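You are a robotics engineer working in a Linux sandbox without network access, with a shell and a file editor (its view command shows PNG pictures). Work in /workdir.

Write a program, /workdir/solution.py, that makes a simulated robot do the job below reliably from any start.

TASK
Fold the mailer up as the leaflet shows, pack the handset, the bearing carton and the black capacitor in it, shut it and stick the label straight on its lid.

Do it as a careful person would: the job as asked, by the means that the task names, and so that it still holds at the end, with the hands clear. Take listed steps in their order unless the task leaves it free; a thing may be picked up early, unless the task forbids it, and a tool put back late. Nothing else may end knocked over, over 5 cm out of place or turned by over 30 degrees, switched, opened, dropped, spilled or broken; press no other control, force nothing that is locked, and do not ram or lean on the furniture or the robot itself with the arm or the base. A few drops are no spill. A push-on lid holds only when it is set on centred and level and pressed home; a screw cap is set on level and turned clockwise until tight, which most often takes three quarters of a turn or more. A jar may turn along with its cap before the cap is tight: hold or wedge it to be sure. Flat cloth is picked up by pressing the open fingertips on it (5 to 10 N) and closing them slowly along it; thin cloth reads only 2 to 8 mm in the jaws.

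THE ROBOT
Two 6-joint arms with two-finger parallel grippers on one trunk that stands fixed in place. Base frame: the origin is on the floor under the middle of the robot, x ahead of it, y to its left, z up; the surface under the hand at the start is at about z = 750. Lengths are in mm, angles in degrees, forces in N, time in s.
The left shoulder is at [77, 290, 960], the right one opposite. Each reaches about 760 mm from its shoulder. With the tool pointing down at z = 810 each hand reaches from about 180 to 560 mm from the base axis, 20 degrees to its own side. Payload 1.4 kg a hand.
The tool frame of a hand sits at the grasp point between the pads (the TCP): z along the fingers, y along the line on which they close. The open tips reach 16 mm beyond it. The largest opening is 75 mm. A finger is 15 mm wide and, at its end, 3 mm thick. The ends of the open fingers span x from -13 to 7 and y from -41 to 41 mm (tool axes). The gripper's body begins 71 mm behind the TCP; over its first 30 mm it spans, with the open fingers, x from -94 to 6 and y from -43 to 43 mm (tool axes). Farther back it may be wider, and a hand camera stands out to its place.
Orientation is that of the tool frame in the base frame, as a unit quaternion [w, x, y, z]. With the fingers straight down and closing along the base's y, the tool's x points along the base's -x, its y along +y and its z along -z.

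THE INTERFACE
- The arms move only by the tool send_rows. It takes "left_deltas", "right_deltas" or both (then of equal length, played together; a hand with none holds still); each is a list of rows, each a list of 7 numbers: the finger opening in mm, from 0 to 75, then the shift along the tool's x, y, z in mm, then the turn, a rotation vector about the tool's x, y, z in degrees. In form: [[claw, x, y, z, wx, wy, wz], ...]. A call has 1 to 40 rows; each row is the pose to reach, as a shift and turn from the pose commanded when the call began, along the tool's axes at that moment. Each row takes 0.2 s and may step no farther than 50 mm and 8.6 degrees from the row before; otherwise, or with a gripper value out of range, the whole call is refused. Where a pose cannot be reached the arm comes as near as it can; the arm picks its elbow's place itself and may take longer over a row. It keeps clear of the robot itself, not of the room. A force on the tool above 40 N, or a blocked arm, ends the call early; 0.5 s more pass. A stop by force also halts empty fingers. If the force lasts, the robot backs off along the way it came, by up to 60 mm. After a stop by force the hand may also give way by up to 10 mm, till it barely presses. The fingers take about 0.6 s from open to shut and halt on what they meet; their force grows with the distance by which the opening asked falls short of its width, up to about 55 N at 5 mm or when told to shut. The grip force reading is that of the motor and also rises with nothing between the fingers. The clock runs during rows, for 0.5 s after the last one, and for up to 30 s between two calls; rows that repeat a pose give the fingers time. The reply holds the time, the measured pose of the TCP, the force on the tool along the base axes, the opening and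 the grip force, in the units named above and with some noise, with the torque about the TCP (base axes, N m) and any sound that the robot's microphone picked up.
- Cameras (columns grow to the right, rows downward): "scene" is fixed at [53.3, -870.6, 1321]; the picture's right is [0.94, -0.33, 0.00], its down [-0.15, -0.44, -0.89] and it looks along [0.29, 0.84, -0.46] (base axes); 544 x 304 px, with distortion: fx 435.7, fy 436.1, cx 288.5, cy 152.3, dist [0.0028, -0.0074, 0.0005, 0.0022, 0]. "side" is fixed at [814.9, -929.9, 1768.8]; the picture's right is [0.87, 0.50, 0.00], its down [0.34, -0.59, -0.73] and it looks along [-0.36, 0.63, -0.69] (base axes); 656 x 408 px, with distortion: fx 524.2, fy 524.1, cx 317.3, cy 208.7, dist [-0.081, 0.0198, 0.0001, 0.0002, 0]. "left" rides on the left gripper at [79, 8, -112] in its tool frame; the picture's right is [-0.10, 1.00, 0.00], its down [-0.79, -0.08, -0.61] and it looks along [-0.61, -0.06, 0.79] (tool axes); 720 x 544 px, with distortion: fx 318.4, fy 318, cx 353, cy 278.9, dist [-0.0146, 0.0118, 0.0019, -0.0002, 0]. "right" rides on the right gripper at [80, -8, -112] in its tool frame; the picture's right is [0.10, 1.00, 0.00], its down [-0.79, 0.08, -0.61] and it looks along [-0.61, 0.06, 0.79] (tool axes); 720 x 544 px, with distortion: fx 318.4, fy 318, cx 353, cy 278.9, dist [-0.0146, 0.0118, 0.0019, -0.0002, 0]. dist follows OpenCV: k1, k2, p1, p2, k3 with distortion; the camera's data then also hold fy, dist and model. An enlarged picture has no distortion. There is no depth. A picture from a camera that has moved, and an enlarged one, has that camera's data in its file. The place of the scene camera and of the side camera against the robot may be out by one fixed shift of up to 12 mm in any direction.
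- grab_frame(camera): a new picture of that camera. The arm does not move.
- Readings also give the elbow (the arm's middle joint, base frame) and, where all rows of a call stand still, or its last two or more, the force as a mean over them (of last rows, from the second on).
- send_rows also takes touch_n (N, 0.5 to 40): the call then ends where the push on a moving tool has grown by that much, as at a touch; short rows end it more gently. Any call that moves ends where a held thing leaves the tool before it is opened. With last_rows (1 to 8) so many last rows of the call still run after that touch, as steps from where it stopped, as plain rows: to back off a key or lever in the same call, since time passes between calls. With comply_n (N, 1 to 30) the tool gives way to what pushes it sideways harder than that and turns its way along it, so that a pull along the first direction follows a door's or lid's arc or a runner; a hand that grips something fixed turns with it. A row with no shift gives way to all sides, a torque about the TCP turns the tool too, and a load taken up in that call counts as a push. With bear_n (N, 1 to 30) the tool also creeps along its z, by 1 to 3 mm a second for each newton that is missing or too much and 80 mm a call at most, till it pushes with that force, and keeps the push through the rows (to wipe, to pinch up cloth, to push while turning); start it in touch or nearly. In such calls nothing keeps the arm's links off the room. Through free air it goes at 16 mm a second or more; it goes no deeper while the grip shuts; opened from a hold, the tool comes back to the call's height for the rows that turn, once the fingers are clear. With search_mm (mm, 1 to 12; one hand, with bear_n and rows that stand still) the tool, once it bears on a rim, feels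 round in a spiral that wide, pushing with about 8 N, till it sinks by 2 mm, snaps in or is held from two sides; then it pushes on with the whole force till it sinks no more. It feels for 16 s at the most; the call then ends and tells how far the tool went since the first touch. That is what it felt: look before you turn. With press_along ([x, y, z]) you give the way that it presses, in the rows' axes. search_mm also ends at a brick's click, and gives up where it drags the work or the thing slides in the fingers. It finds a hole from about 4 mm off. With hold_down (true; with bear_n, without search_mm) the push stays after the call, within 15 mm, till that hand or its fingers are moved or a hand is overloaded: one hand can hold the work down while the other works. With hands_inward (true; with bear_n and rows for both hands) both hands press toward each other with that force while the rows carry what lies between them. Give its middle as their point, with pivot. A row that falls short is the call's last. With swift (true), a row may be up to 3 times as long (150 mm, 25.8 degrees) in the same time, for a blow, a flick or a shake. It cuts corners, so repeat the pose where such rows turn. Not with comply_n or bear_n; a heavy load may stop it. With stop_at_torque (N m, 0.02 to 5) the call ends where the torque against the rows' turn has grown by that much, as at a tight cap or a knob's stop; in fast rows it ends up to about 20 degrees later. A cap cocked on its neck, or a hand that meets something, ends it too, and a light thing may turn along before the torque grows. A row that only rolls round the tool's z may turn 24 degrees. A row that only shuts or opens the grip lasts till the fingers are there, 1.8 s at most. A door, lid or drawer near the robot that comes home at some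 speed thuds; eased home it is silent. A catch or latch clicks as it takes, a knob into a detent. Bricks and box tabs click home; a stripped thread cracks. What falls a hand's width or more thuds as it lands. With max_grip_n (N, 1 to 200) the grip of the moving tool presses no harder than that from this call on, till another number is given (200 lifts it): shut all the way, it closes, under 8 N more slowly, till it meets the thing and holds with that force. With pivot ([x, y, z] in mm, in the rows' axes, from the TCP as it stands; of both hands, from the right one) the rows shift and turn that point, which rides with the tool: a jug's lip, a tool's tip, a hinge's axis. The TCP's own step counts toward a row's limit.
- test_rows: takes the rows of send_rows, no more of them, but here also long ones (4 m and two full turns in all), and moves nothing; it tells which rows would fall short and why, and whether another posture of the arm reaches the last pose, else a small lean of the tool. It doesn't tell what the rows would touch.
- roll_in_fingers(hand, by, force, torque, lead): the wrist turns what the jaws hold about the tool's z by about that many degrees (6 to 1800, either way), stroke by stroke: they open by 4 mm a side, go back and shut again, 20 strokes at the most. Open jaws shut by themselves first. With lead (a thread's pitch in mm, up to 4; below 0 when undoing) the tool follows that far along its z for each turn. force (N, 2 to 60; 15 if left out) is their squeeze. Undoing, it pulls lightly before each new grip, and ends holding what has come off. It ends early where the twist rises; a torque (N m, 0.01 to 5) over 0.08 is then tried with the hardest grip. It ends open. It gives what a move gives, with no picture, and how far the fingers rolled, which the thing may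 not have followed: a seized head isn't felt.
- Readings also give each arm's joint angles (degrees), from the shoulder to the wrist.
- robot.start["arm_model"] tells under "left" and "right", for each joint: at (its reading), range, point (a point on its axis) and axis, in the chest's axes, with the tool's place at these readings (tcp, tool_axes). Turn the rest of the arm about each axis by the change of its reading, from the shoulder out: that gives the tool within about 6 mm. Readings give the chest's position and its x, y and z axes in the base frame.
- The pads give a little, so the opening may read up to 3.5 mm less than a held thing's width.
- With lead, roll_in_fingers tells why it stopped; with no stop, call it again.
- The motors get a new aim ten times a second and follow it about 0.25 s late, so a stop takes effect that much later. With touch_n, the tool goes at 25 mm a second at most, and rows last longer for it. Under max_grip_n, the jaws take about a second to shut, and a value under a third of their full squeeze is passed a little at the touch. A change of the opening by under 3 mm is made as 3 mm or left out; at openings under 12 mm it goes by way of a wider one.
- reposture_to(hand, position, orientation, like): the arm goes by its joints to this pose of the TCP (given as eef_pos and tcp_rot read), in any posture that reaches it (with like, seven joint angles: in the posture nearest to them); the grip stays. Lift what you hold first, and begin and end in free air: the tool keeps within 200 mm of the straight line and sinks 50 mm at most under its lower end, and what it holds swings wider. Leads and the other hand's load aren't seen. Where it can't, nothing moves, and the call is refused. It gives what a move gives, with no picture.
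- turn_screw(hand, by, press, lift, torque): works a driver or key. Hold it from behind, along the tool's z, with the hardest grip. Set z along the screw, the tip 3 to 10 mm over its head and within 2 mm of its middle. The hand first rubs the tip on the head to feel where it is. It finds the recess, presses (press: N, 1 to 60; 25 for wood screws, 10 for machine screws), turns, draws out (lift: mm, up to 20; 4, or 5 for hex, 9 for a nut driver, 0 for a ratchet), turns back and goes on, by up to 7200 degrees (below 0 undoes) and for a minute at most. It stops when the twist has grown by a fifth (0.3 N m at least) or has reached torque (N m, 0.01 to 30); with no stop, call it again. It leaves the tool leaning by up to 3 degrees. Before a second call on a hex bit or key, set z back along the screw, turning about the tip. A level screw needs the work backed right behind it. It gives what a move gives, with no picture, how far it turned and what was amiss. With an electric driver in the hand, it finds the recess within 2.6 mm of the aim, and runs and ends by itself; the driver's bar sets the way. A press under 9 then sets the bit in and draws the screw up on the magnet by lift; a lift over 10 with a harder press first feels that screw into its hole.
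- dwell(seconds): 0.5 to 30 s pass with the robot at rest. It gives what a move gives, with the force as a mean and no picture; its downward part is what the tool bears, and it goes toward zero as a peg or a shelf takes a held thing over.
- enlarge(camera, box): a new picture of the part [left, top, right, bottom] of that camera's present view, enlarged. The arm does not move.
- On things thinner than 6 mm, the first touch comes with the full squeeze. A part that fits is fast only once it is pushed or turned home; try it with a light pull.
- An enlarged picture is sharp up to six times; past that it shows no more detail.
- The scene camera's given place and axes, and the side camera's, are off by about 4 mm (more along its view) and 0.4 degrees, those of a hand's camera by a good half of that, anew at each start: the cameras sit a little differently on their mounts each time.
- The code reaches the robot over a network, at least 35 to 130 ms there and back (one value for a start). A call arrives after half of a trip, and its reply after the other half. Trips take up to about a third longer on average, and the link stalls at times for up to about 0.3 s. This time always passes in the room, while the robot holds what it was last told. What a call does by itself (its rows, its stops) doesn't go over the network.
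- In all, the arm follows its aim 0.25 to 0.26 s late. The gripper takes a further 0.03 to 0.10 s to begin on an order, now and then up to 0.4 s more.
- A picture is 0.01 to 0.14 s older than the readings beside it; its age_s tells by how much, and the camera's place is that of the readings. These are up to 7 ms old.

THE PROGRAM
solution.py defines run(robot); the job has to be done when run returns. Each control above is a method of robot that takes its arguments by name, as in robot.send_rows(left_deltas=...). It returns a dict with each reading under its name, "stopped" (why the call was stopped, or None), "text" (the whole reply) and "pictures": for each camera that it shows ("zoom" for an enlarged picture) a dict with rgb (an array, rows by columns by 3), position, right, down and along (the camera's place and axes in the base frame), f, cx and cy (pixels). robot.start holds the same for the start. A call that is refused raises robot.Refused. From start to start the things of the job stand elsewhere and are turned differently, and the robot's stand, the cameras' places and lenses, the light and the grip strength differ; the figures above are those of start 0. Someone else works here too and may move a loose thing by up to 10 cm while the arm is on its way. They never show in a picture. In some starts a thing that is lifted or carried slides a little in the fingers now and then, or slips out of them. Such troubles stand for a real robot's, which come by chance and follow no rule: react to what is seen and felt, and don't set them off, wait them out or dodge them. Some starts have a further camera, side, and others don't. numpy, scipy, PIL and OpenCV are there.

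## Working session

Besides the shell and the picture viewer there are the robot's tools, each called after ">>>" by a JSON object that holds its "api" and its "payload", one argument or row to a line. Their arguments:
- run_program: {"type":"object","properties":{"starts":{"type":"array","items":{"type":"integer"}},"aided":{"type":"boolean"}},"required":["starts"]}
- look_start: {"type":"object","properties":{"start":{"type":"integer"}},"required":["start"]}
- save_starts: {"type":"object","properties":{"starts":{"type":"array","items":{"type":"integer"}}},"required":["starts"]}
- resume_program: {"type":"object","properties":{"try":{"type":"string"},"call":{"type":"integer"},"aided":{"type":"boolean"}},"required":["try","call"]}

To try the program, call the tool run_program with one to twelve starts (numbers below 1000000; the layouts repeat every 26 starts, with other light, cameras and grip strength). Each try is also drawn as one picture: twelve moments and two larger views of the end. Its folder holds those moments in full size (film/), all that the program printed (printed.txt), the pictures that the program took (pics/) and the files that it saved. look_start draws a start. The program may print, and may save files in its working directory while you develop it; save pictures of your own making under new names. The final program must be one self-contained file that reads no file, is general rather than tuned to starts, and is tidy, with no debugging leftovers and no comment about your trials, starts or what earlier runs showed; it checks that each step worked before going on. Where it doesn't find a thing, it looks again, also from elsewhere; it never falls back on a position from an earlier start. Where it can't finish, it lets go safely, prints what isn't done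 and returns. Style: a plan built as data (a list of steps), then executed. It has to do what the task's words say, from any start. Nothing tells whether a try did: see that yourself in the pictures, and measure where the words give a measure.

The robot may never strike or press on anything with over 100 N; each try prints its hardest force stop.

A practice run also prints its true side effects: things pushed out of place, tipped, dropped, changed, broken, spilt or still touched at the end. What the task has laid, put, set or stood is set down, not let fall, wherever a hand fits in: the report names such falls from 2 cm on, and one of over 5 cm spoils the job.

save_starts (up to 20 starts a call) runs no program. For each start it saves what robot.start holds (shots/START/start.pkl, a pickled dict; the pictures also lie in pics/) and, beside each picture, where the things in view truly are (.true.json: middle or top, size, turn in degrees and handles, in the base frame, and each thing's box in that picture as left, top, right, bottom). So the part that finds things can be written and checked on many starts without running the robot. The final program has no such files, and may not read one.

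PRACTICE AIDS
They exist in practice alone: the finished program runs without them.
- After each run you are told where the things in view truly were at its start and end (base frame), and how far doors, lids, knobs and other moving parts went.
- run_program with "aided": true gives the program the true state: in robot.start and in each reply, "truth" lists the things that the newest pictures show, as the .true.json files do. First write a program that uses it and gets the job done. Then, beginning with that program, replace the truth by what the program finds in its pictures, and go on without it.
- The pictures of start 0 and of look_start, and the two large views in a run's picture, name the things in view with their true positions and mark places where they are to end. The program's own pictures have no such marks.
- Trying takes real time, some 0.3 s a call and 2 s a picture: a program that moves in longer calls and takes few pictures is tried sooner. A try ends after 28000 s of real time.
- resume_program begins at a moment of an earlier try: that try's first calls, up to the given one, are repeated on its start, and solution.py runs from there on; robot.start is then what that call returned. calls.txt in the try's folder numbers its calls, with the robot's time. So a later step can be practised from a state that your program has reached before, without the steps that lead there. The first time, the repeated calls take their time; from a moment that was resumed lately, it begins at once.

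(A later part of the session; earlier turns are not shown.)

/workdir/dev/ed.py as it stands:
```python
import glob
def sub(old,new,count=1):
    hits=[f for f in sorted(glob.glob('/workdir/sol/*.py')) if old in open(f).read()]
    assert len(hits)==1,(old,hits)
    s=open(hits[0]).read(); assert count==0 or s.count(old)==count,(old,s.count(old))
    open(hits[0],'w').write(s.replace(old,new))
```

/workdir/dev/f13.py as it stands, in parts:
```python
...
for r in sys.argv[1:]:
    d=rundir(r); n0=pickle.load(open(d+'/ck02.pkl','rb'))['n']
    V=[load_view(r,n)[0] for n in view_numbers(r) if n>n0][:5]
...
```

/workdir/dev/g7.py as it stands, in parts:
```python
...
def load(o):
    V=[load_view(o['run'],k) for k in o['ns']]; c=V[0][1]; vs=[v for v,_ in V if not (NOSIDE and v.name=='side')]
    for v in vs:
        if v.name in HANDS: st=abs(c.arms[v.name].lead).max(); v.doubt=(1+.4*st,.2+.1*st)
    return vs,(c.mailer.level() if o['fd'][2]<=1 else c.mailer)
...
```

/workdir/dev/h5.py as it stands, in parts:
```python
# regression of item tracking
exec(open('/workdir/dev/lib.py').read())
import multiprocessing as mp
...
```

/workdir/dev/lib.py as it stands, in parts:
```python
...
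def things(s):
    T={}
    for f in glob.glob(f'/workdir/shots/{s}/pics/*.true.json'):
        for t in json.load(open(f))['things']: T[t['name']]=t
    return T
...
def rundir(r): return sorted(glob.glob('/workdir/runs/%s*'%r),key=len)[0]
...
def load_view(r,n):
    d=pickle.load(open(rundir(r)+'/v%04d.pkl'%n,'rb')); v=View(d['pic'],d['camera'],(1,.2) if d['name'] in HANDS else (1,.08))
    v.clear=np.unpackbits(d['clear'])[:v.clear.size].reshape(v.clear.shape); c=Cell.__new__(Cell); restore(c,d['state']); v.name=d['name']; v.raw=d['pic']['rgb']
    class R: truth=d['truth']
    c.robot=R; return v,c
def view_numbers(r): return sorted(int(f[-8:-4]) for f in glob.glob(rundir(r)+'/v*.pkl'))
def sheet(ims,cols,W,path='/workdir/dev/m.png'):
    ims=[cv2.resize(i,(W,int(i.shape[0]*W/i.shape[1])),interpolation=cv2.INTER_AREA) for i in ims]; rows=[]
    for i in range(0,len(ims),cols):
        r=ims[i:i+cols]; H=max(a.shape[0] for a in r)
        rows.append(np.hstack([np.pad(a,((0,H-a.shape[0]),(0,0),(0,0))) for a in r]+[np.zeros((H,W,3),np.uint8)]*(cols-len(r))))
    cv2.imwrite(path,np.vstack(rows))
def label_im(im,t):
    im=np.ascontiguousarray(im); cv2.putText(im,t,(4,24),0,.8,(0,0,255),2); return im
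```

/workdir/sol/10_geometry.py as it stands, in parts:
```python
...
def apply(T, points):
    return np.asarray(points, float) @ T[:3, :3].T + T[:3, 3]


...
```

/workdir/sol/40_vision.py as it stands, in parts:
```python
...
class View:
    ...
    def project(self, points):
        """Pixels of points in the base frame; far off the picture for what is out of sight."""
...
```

View /workdir/dev/m.png

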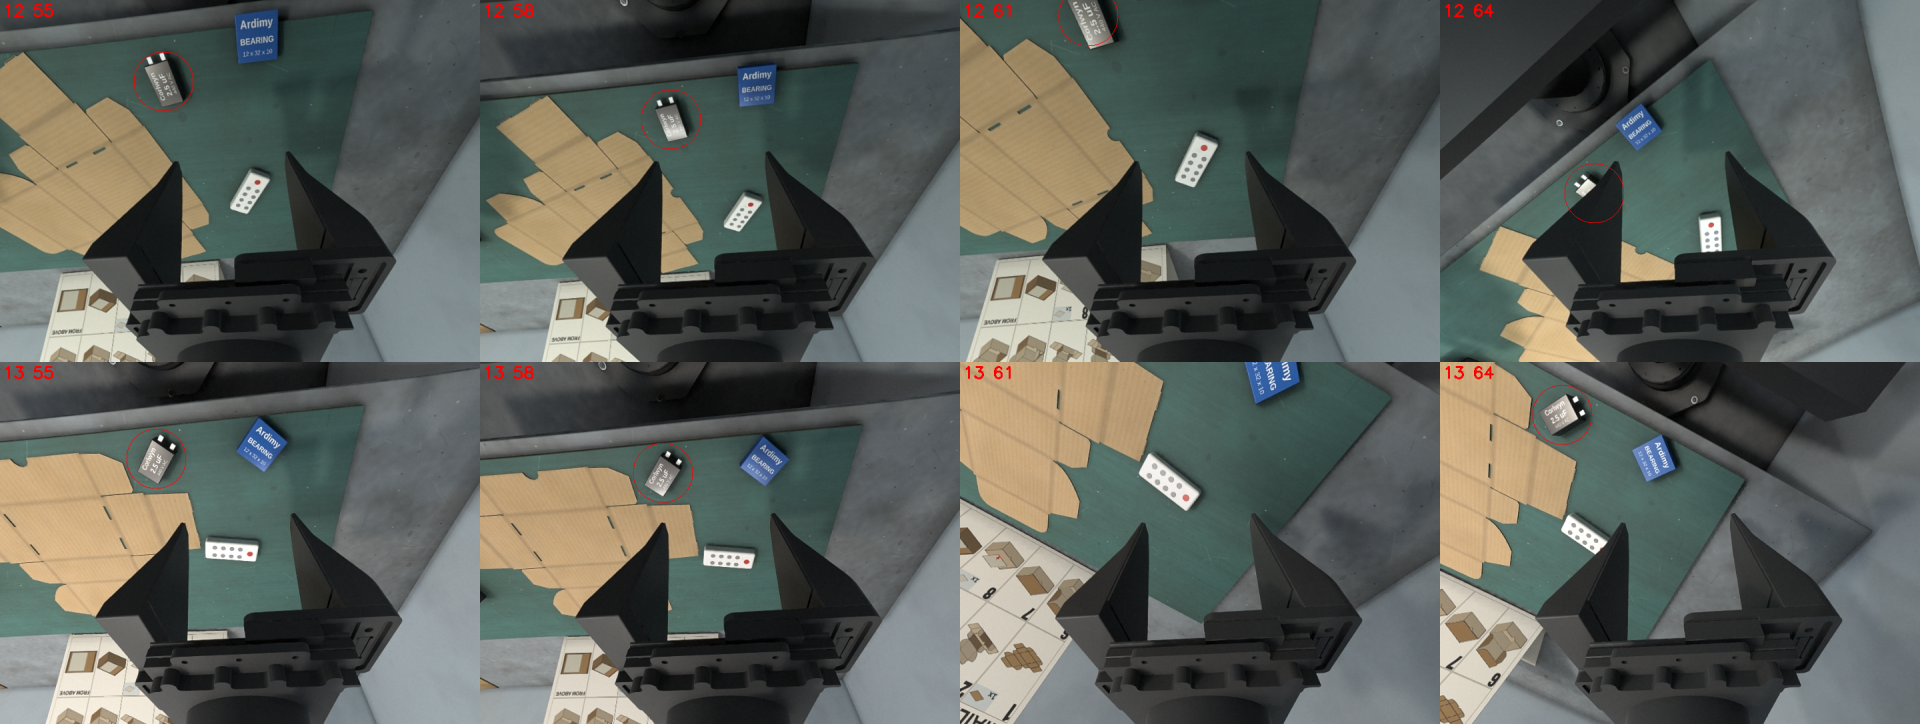

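```bash
cd /workdir && python3 - <<'EOF'
import sys; sys.path.insert(0,'/workdir/dev')
from ed import sub
sub("self.dark = (bright < 0.8 * level) & self.thing & ~self.blue","self.dark = (bright < 1.3 * level) & self.thing & ~self.blue")
EOF
OMP_NUM_THREADS=1 python3 dev/h5.py; OMP_NUM_THREADS=1 python3 dev/f5.py 081;  OMP_NUM_THREADS=1 python3 dev/f5.py 080
```

```text
handset          far  n 64 along 1.6/17.7 across 0.9/7.2 yaw 0.4/12.7 match min 0.36 p10 0.86 med 0.98 | neg p90 0.47 max 0.65
handset          near n 24 along 2.0/8.0 across 1.5/3.1 yaw 0.5/1.6 match min 0.63 p10 0.90 med 0.96 | neg p90 0.44 max 0.55
handset          box  n  7 along 0.6/1.1 across 1.2/2.2 yaw 0.2/0.8 match min 0.96 p10 0.97 med 0.98 | neg p90 0.44 max 0.49
bearing carton   far  n 66 along 1.1/4.7 across 1.0/3.5 yaw 0.6/1.7 match min 0.86 p10 0.92 med 0.98 | neg p90 0.30 max 0.37
bearing carton   near n 18 along 1.3/3.3 across 1.6/3.1 yaw 0.7/6.4 match min 0.79 p10 0.86 med 0.99 | neg p90 0.31 max 0.50
bearing carton   box  n 22 along 0.5/2.5 across 0.8/15.2 yaw 0.6/3.0 match min 0.53 p10 0.89 med 0.93 | neg p90 0.24 max 0.43
black capacitor  far  n 35 along 2.6/7.8 across 1.5/4.8 yaw 0.7/20.0 match min 0.46 p10 0.76 med 0.88 | neg p90 0.30 max 0.56
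black capacitor  near n 12 along 1.8/9.1 across 1.0/2.5 yaw 0.8/1.6 match min 0.69 p10 0.72 med 0.93 | neg p90 0.11 max 0.38
black capacitor  box  n 22 along 1.5/3.3 across 1.1/3.0 yaw 2.4/6.3 match min 0.62 p10 0.64 med 0.69 | neg p90 0.26 max 0.56
081_start0 ha(1) 0.84 1 0 be(0) 0.80 1 2 bl(1) 0.78 2 2 | ha(2) 0.82 1 1 be(1) 0.99 1 1 bl(2) 0.79 1 1 | label 0.85 1 1 4s
081_start1 ha(1) 0.81 2 -0 be(1) 0.98 3 1 bl(1) 0.68 1 -0 | ha(2) 0.77 1 -2 be(2) 0.94 1 -1 bl(2) 0.69 1 -1 | label 0.91 0 0 4s
081_start10 ha(1) 0.79 3 -1 be(1) 0.99 2 -1 bl(1) 0.80 5 0 | ha(2) 0.78 4 -0 be(2) 0.97 2 -0 bl(2) 0.77 5 1 | label 0.81 3 -0 3s
081_start11 h(0) - be(1) 0.96 1 -1 bl(1) 0.63 3 -4 | ha(1) 0.78 6 1 be(2) 0.96 1 -1 bl(2) 0.64 2 -4 | label 0.91 1 -1 3s
081_start12 ha(1) 0.87 2 -1 be(1) 0.72 3 -1 bl(1) 0.79 4 0 | ha(2) 0.84 3 -1 be(2) 0.95 2 -0 bl(2) 0.66 3 0 | ha(3) 0.80 2 -1 be(2) 0.95 2 -0 bl(3) 0.62 4 2 | label 0.92 5 0 6s
081_start13 ha(1) 0.61 1 -1 be(1) 0.96 2 -0 bl(1) 0.84 2 -1 | ha(2) 0.59 1 -1 be(2) 0.95 2 -1 bl(2) 0.82 3 1 | ha(3) 0.64 0 -2 be(3) 0.95 2 -1 bl(2) 0.82 3 1 | label 0.85 0 0 5s
081_start19 ha(1) 0.98 2 -0 be(1) 0.79 1 -2 bl(0) 0.43 2 3 | ha(2) 0.96 1 -0 be(2) 0.98 1 -1 bl(1) 0.56 3 11 | label 0.80 2 0 4s
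081_start21 ha(1) 0.65 2 0 be(1) 0.96 3 -0 bl(1) 0.83 3 -2 | ha(2) 0.64 2 0 be(2) 0.97 3 0 bl(2) 0.85 3 -2 | label 0.82 0 0 4s
081_start22 ha(1) 0.81 0 0 be(1) 1.00 2 -0 bl(1) 0.64 4 -2 | ha(2) 0.84 1 -0 be(2) 0.94 1 -1 bl(2) 0.60 3 2 | label 0.78 1 0 4s
081_start5 ha(1) 0.74 1 2 be(1) 1.00 1 -0 bl(1) 0.65 4 2 | ha(2) 0.98 2 0 be(2) 0.98 0 -0 bl(1) 0.68 5 -0 | label 0.81 2 0 4s
081_start7 ha(1) 0.69 2 -1 be(1) 0.99 1 1 bl(1) 0.61 1 -3 | ha(2) 0.71 2 -1 be(2) 0.97 1 -0 bl(2) 0.53 3 11 | label 0.77 1 0 4s
081_start9 ha(1) 0.93 1 0 be(1) 0.84 1 0 bl(1) 0.55 3 1 | ha(2) 0.87 1 0 be(2) 0.92 1 0 bl(2) 0.61 1 0 | label 0.89 0 0 4s
080_start10 ha(1) 0.84 2 -0 be(1) 1.00 1 -0 bl(1) 0.79 4 2 | ha(2) 0.80 3 -1 be(2) 0.96 1 -0 bl(2) 0.78 3 1 | label 0.80 3 0 4s
080_start12 ha(1) 0.87 2 -1 be(1) 0.69 2 1 bl(1) 0.79 4 0 | ha(2) 0.85 2 -0 be(2) 0.94 2 -0 bl(2) 0.63 3 -2 | label 0.91 4 0 4s
080_start15 ha(1) 0.98 2 0 be(1) 0.96 2 -1 bl(1) 0.64 4 -1 | ha(2) 0.95 2 -0 be(2) 0.95 1 -1 bl(2) 0.61 2 -0 | label 0.85 0 1 4s
080_start18 ha(1) 0.75 0 -1 be(1) 0.88 1 -0 bl(1) 0.75 2 1 | ha(2) 0.77 1 -1 be(2) 0.96 1 -0 bl(2) 0.71 2 -3 | label 0.84 1 1 3s
080_start2 ha(1) 0.84 1 0 be(1) 0.98 1 -1 bl(1) 0.40 18 4 | ha(2) 0.84 7 -0 be(2) 0.98 1 -1 bl(2) 0.29 19 7 | label 0.90 0 0 4s
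080_start20 ha(1) 0.83 1 1 be(1) 0.98 1 -1 bl(1) 0.93 4 0 | ha(1) 0.82 1 -0 be(2) 0.97 1 -1 bl(2) 0.77 5 -0 | label 0.71 2 0 3s
080_start21 ha(1) 0.74 4 -0 be(1) 0.94 3 0 bl(1) 0.85 5 -3 | ha(2) 0.69 4 -0 be(2) 0.96 3 0 bl(2) 0.84 5 -2 | label 0.85 1 0 4s
080_start24 ha(1) 0.61 1 0 be(1) 0.75 2 -1 bl(1) 0.68 4 -2 | ha(2) 0.58 2 -2 be(2) 0.93 2 0 bl(2) 0.66 4 -2 | label 0.84 1 1 4s
080_start4 ha(1) 0.97 1 -1 be(1) 0.85 1 -0 bl(1) 0.67 4 0 | ha(2) 0.90 0 -1 be(2) 0.98 1 -0 bl(2) 0.64 4 -1 | label 0.82 2 0 4s
080_start6 ha(1) 0.96 1 -1 be(1) 0.73 2 -2 bl(1) 0.73 2 2 | ha(2) 0.95 1 -1 be(2) 0.97 2 -3 bl(2) 0.73 2 3 | label 0.79 2 -1 4s
080_start8 ha(1) 0.91 1 0 be(1) 0.96 1 -0 bl(1) 0.62 5 -2 | ha(2) 0.92 1 0 be(2) 0.96 1 -0 bl(2) 0.60 2 5 | label 0.85 2 -0 4s
080_start9 ha(1) 0.94 1 1 be(1) 0.84 1 0 bl(1) 0.58 8 0 | ha(2) 0.89 2 1 be(2) 0.95 1 0 bl(2) 0.63 1 0 | label 0.85 0 0 4s
```

```bash
cd /workdir && cat > dev/i1.py <<'EOF'
exec(open('/workdir/dev/lib.py').read())
ims=[]
for r,ns,name in (('080_start2',(55,58),'black capacitor'),('081_start9',(55,),'black capacitor'),('081_start7',(58,),'black capacitor'),('081_start13',(58,),'handset'),('080_start24',(58,),'handset')):
  for n in ns:
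    v,c=load_view(r,n); P=apply(c.to_world,things(int(r.split('start')[1]))[name]['centre']); u=v.project(P[None])[0].astype(int)
    im=v.raw[:,:,::-1].copy(); m=np.dstack([v.dark*255,v.board*160,v.card*160+v.white*255]).astype(np.uint8)
    cut=lambda a: cv2.resize(np.pad(a,((70,70),(70,70),(0,0)))[u[1]:u[1]+140,u[0]:u[0]+140],(280,280),interpolation=cv2.INTER_NEAREST)
    ims.append(label_im(np.vstack([cut(im),cut(m)]),'%s %d'%(r[-2:],n)))
sheet(ims,6,280)
EOF
python3 dev/i1.py
```

```text
Traceback (most recent call last):
  File "/workdir/dev/i1.py", line 5, in <module>
    v,c=load_view(r,n); P=apply(c.to_world,things(int(r.split('start')[1]))[name]['centre']); u=v.project(P[None])[0].astype(int)
        ~~~~~~~~~^^^^^
  File "<string>", line 24, in load_view
FileNotFoundError: [Errno 2] No such file or directory: '/workdir/runs/080_start2/v0055.pkl'
```

View /workdir/dev/m.png

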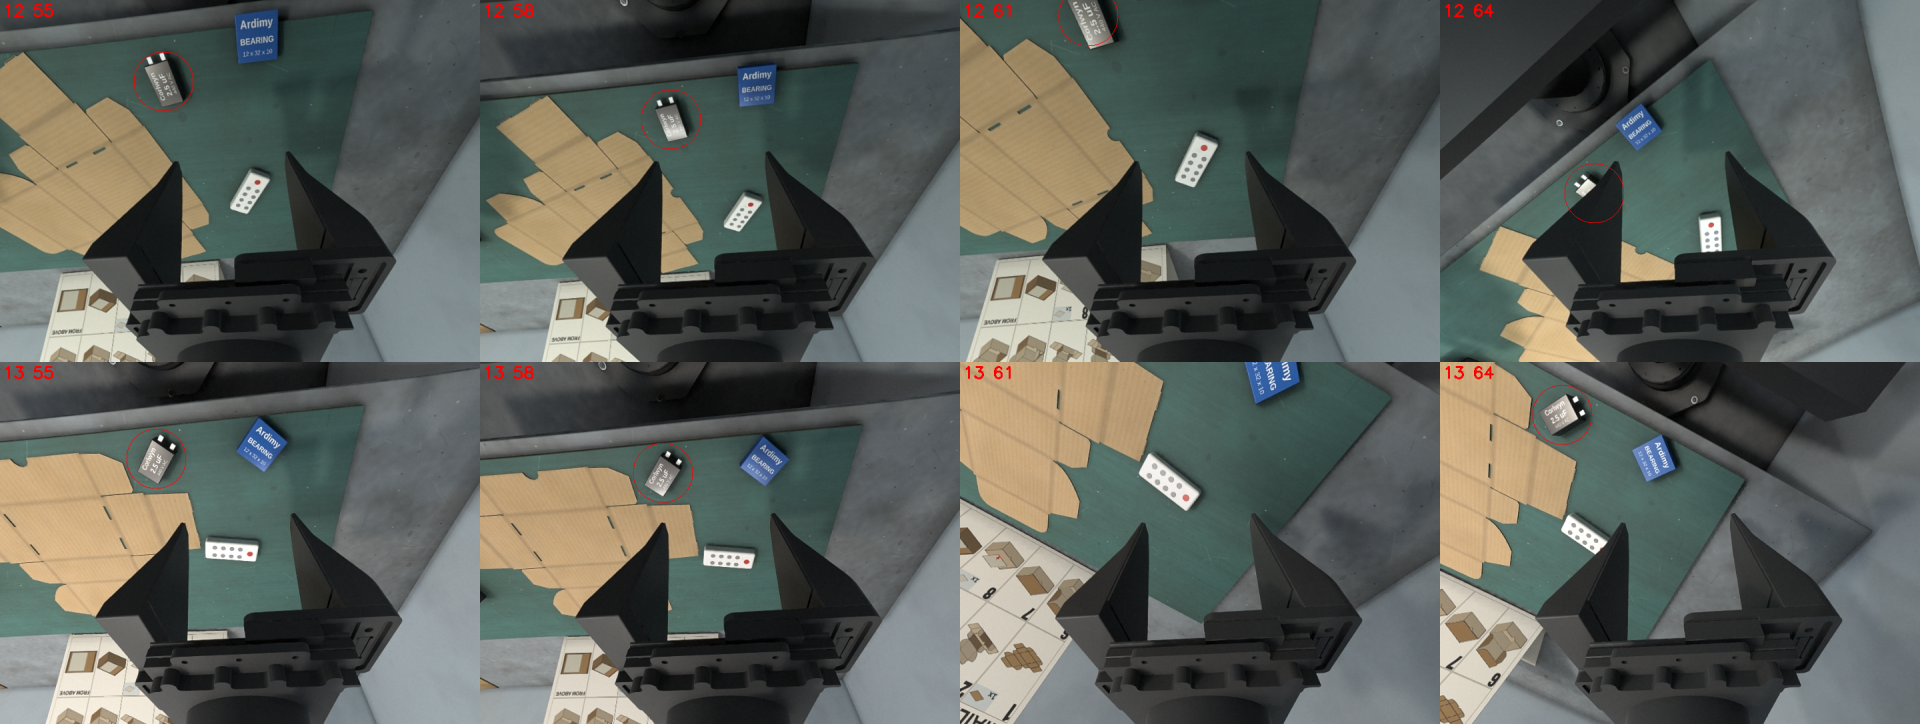

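```bash
cd /workdir && cat > dev/i1.py <<'EOF'
exec(open('/workdir/dev/lib.py').read())
ims=[]
for r,ns,name in (('080_start2',(0,1),'black capacitor'),('081_start9',(0,),'black capacitor'),('081_start7',(1,),'black capacitor'),('081_start13',(1,),'handset'),('080_start24',(1,),'handset')):
  n0=pickle.load(open(rundir(r)+'/ck02.pkl','rb'))['n']
  for k in ns:
    n=[x for x in view_numbers(r) if x>n0][k]
    v,c=load_view(r,n); P=apply(c.to_world,things(int(r.split('start')[1]))[name]['centre']); u=v.project(P[None])[0].astype(int)
    im=v.raw[:,:,::-1].copy(); m=np.dstack([v.dark*255,v.board*160,v.card*160+v.white*255]).astype(np.uint8)
    cut=lambda a: cv2.resize(np.pad(a,((70,70),(70,70),(0,0)))[u[1]:u[1]+140,u[0]:u[0]+140],(280,280),interpolation=cv2.INTER_NEAREST)
    ims.append(label_im(np.vstack([cut(im),cut(m)]),'%s %d'%(r[-2:],n)))
sheet(ims,6,280)
EOF
python3 dev/i1.py
```

```text
(no output)
```

View /workdir/dev/m.png

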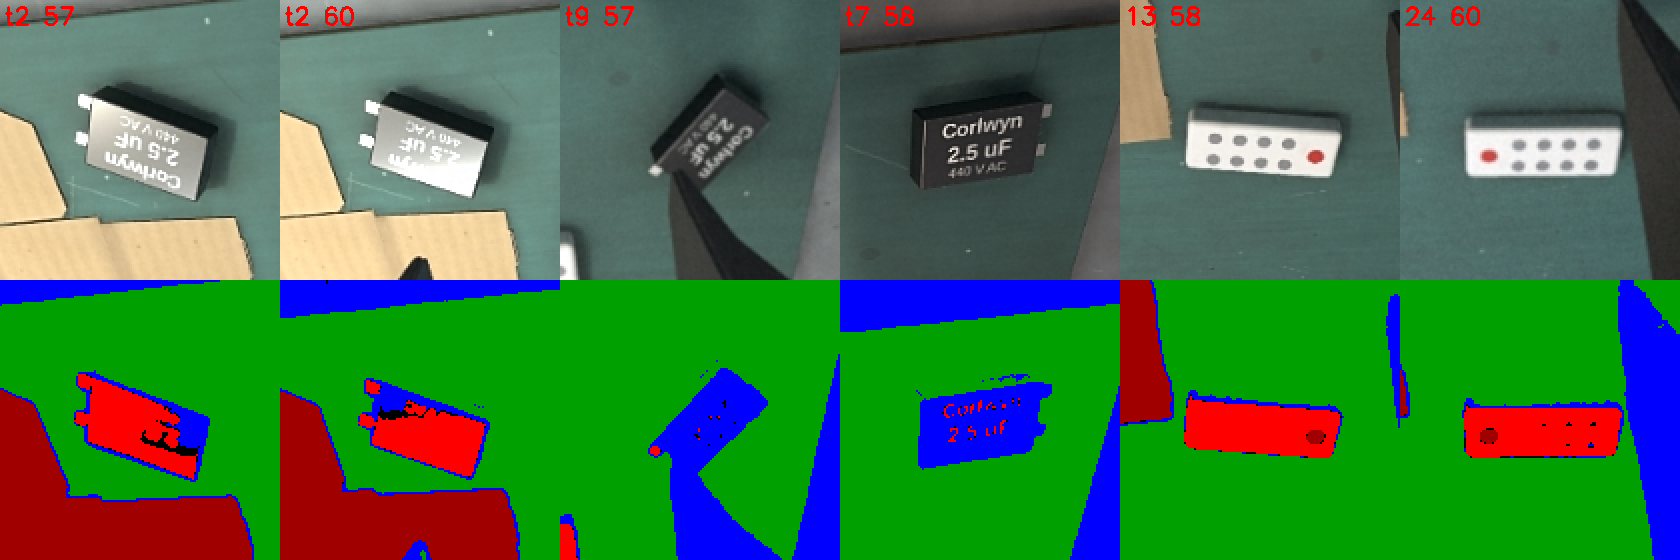

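```bash
cd /workdir && python3 - <<'EOF'
import sys; sys.path.insert(0,'/workdir/dev')
from ed import sub
sub("self.dark = (bright < 1.3 * level) & self.thing & ~self.blue","self.dark = (bright < np.where(self.thing, 1.3, 0.35) * level) & ~self.blue")
EOF
OMP_NUM_THREADS=1 python3 dev/h5.py | grep capac; (OMP_NUM_THREADS=1 python3 dev/f5.py 081 & OMP_NUM_THREADS=1 python3 dev/f5.py 080; wait) | sed -E 's/ha?\([0-9]\)[^b]*be?\([0-9]\)[^b]*//g'
```

```text
black capacitor  far  n 35 along 3.3/7.8 across 1.4/4.7 yaw 0.6/4.4 match min 0.78 p10 0.82 med 0.90 | neg p90 0.32 max 0.61
black capacitor  near n 12 along 1.3/8.0 across 1.1/2.5 yaw 0.8/3.4 match min 0.74 p10 0.78 med 0.96 | neg p90 0.11 max 0.37
black capacitor  box  n 22 along 1.3/3.7 across 0.8/2.5 yaw 2.1/8.4 match min 0.63 p10 0.66 med 0.73 | neg p90 0.28 max 0.46
080_start10 bl(1) 0.91 4 1 | bl(2) 0.87 3 1 | label 0.80 3 0 5s
081_start0 bl(1) 0.86 3 -2 | bl(2) 0.86 3 -1 | label 0.85 1 1 5s
080_start12 bl(1) 0.82 4 1 | bl(2) 0.74 4 -1 | label 0.91 4 0 4s
081_start1 bl(1) 0.82 0 1 | bl(2) 0.80 1 2 | label 0.91 0 0 4s
081_start10 bl(1) 0.94 5 1 | bl(2) 0.90 5 1 | label 0.81 3 -0 3s
080_start15 bl(1) 0.75 2 -0 | bl(2) 0.77 3 -0 | label 0.85 0 1 4s
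081_start11 bl(1) 0.76 2 -2 | bl(2) 0.76 2 -3 | label 0.91 1 -1 4s
080_start18 bl(1) 0.69 5 -0 | bl(2) 0.75 2 0 | label 0.84 1 1 5s
080_start2 bl(1) 0.21 24 -4 | bl(2) 0.39 15 1 | label 0.90 0 0 4s
081_start12 bl(1) 0.80 4 2 | bl(2) 0.79 3 0 | bl(3) 0.71 4 2 | label 0.92 5 0 6s
080_start20 bl(1) 0.90 4 0 | bl(2) 0.85 5 0 | label 0.71 2 0 4s
081_start13 bl(1) 0.86 2 -1 | bl(2) 0.86 3 0 | bl(2) 0.86 3 0 | label 0.85 0 0 7s
080_start21 bl(1) 0.89 5 -3 | bl(2) 0.89 5 -1 | label 0.85 1 0 5s
081_start19 bl(0) 0.37 20 -3 | bl(1) 0.71 1 0 | label 0.80 2 0 6s
080_start24 bl(1) 0.75 4 -2 | bl(2) 0.73 3 -3 | label 0.84 1 1 5s
081_start21 bl(1) 0.88 4 -3 | bl(2) 0.89 3 -2 | label 0.82 0 0 5s
080_start4 bl(1) 0.84 5 3 | bl(2) 0.82 4 2 | label 0.82 2 0 6s
081_start22 bl(1) 0.85 4 1 | bl(2) 0.82 4 1 | label 0.78 1 0 4s
080_start6 bl(1) 0.84 4 -1 | bl(2) 0.79 4 3 | label 0.79 2 -1 5s
081_start5 bl(1) 0.84 5 -0 | bl(1) 0.83 5 -0 | label 0.81 2 0 4s
080_start8 bl(1) 0.79 3 2 | bl(2) 0.80 3 2 | label 0.85 2 -0 5s
081_start7 bl(1) 0.77 2 -1 | bl(2) 0.76 4 1 | label 0.77 1 0 5s
080_start9 bl(1) 0.82 1 0 | bl(2) 0.83 1 0 | label 0.85 0 0 4s
081_start9 bl(1) 0.84 2 0 | bl(2) 0.83 2 0 | label 0.89 0 0 4s
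```

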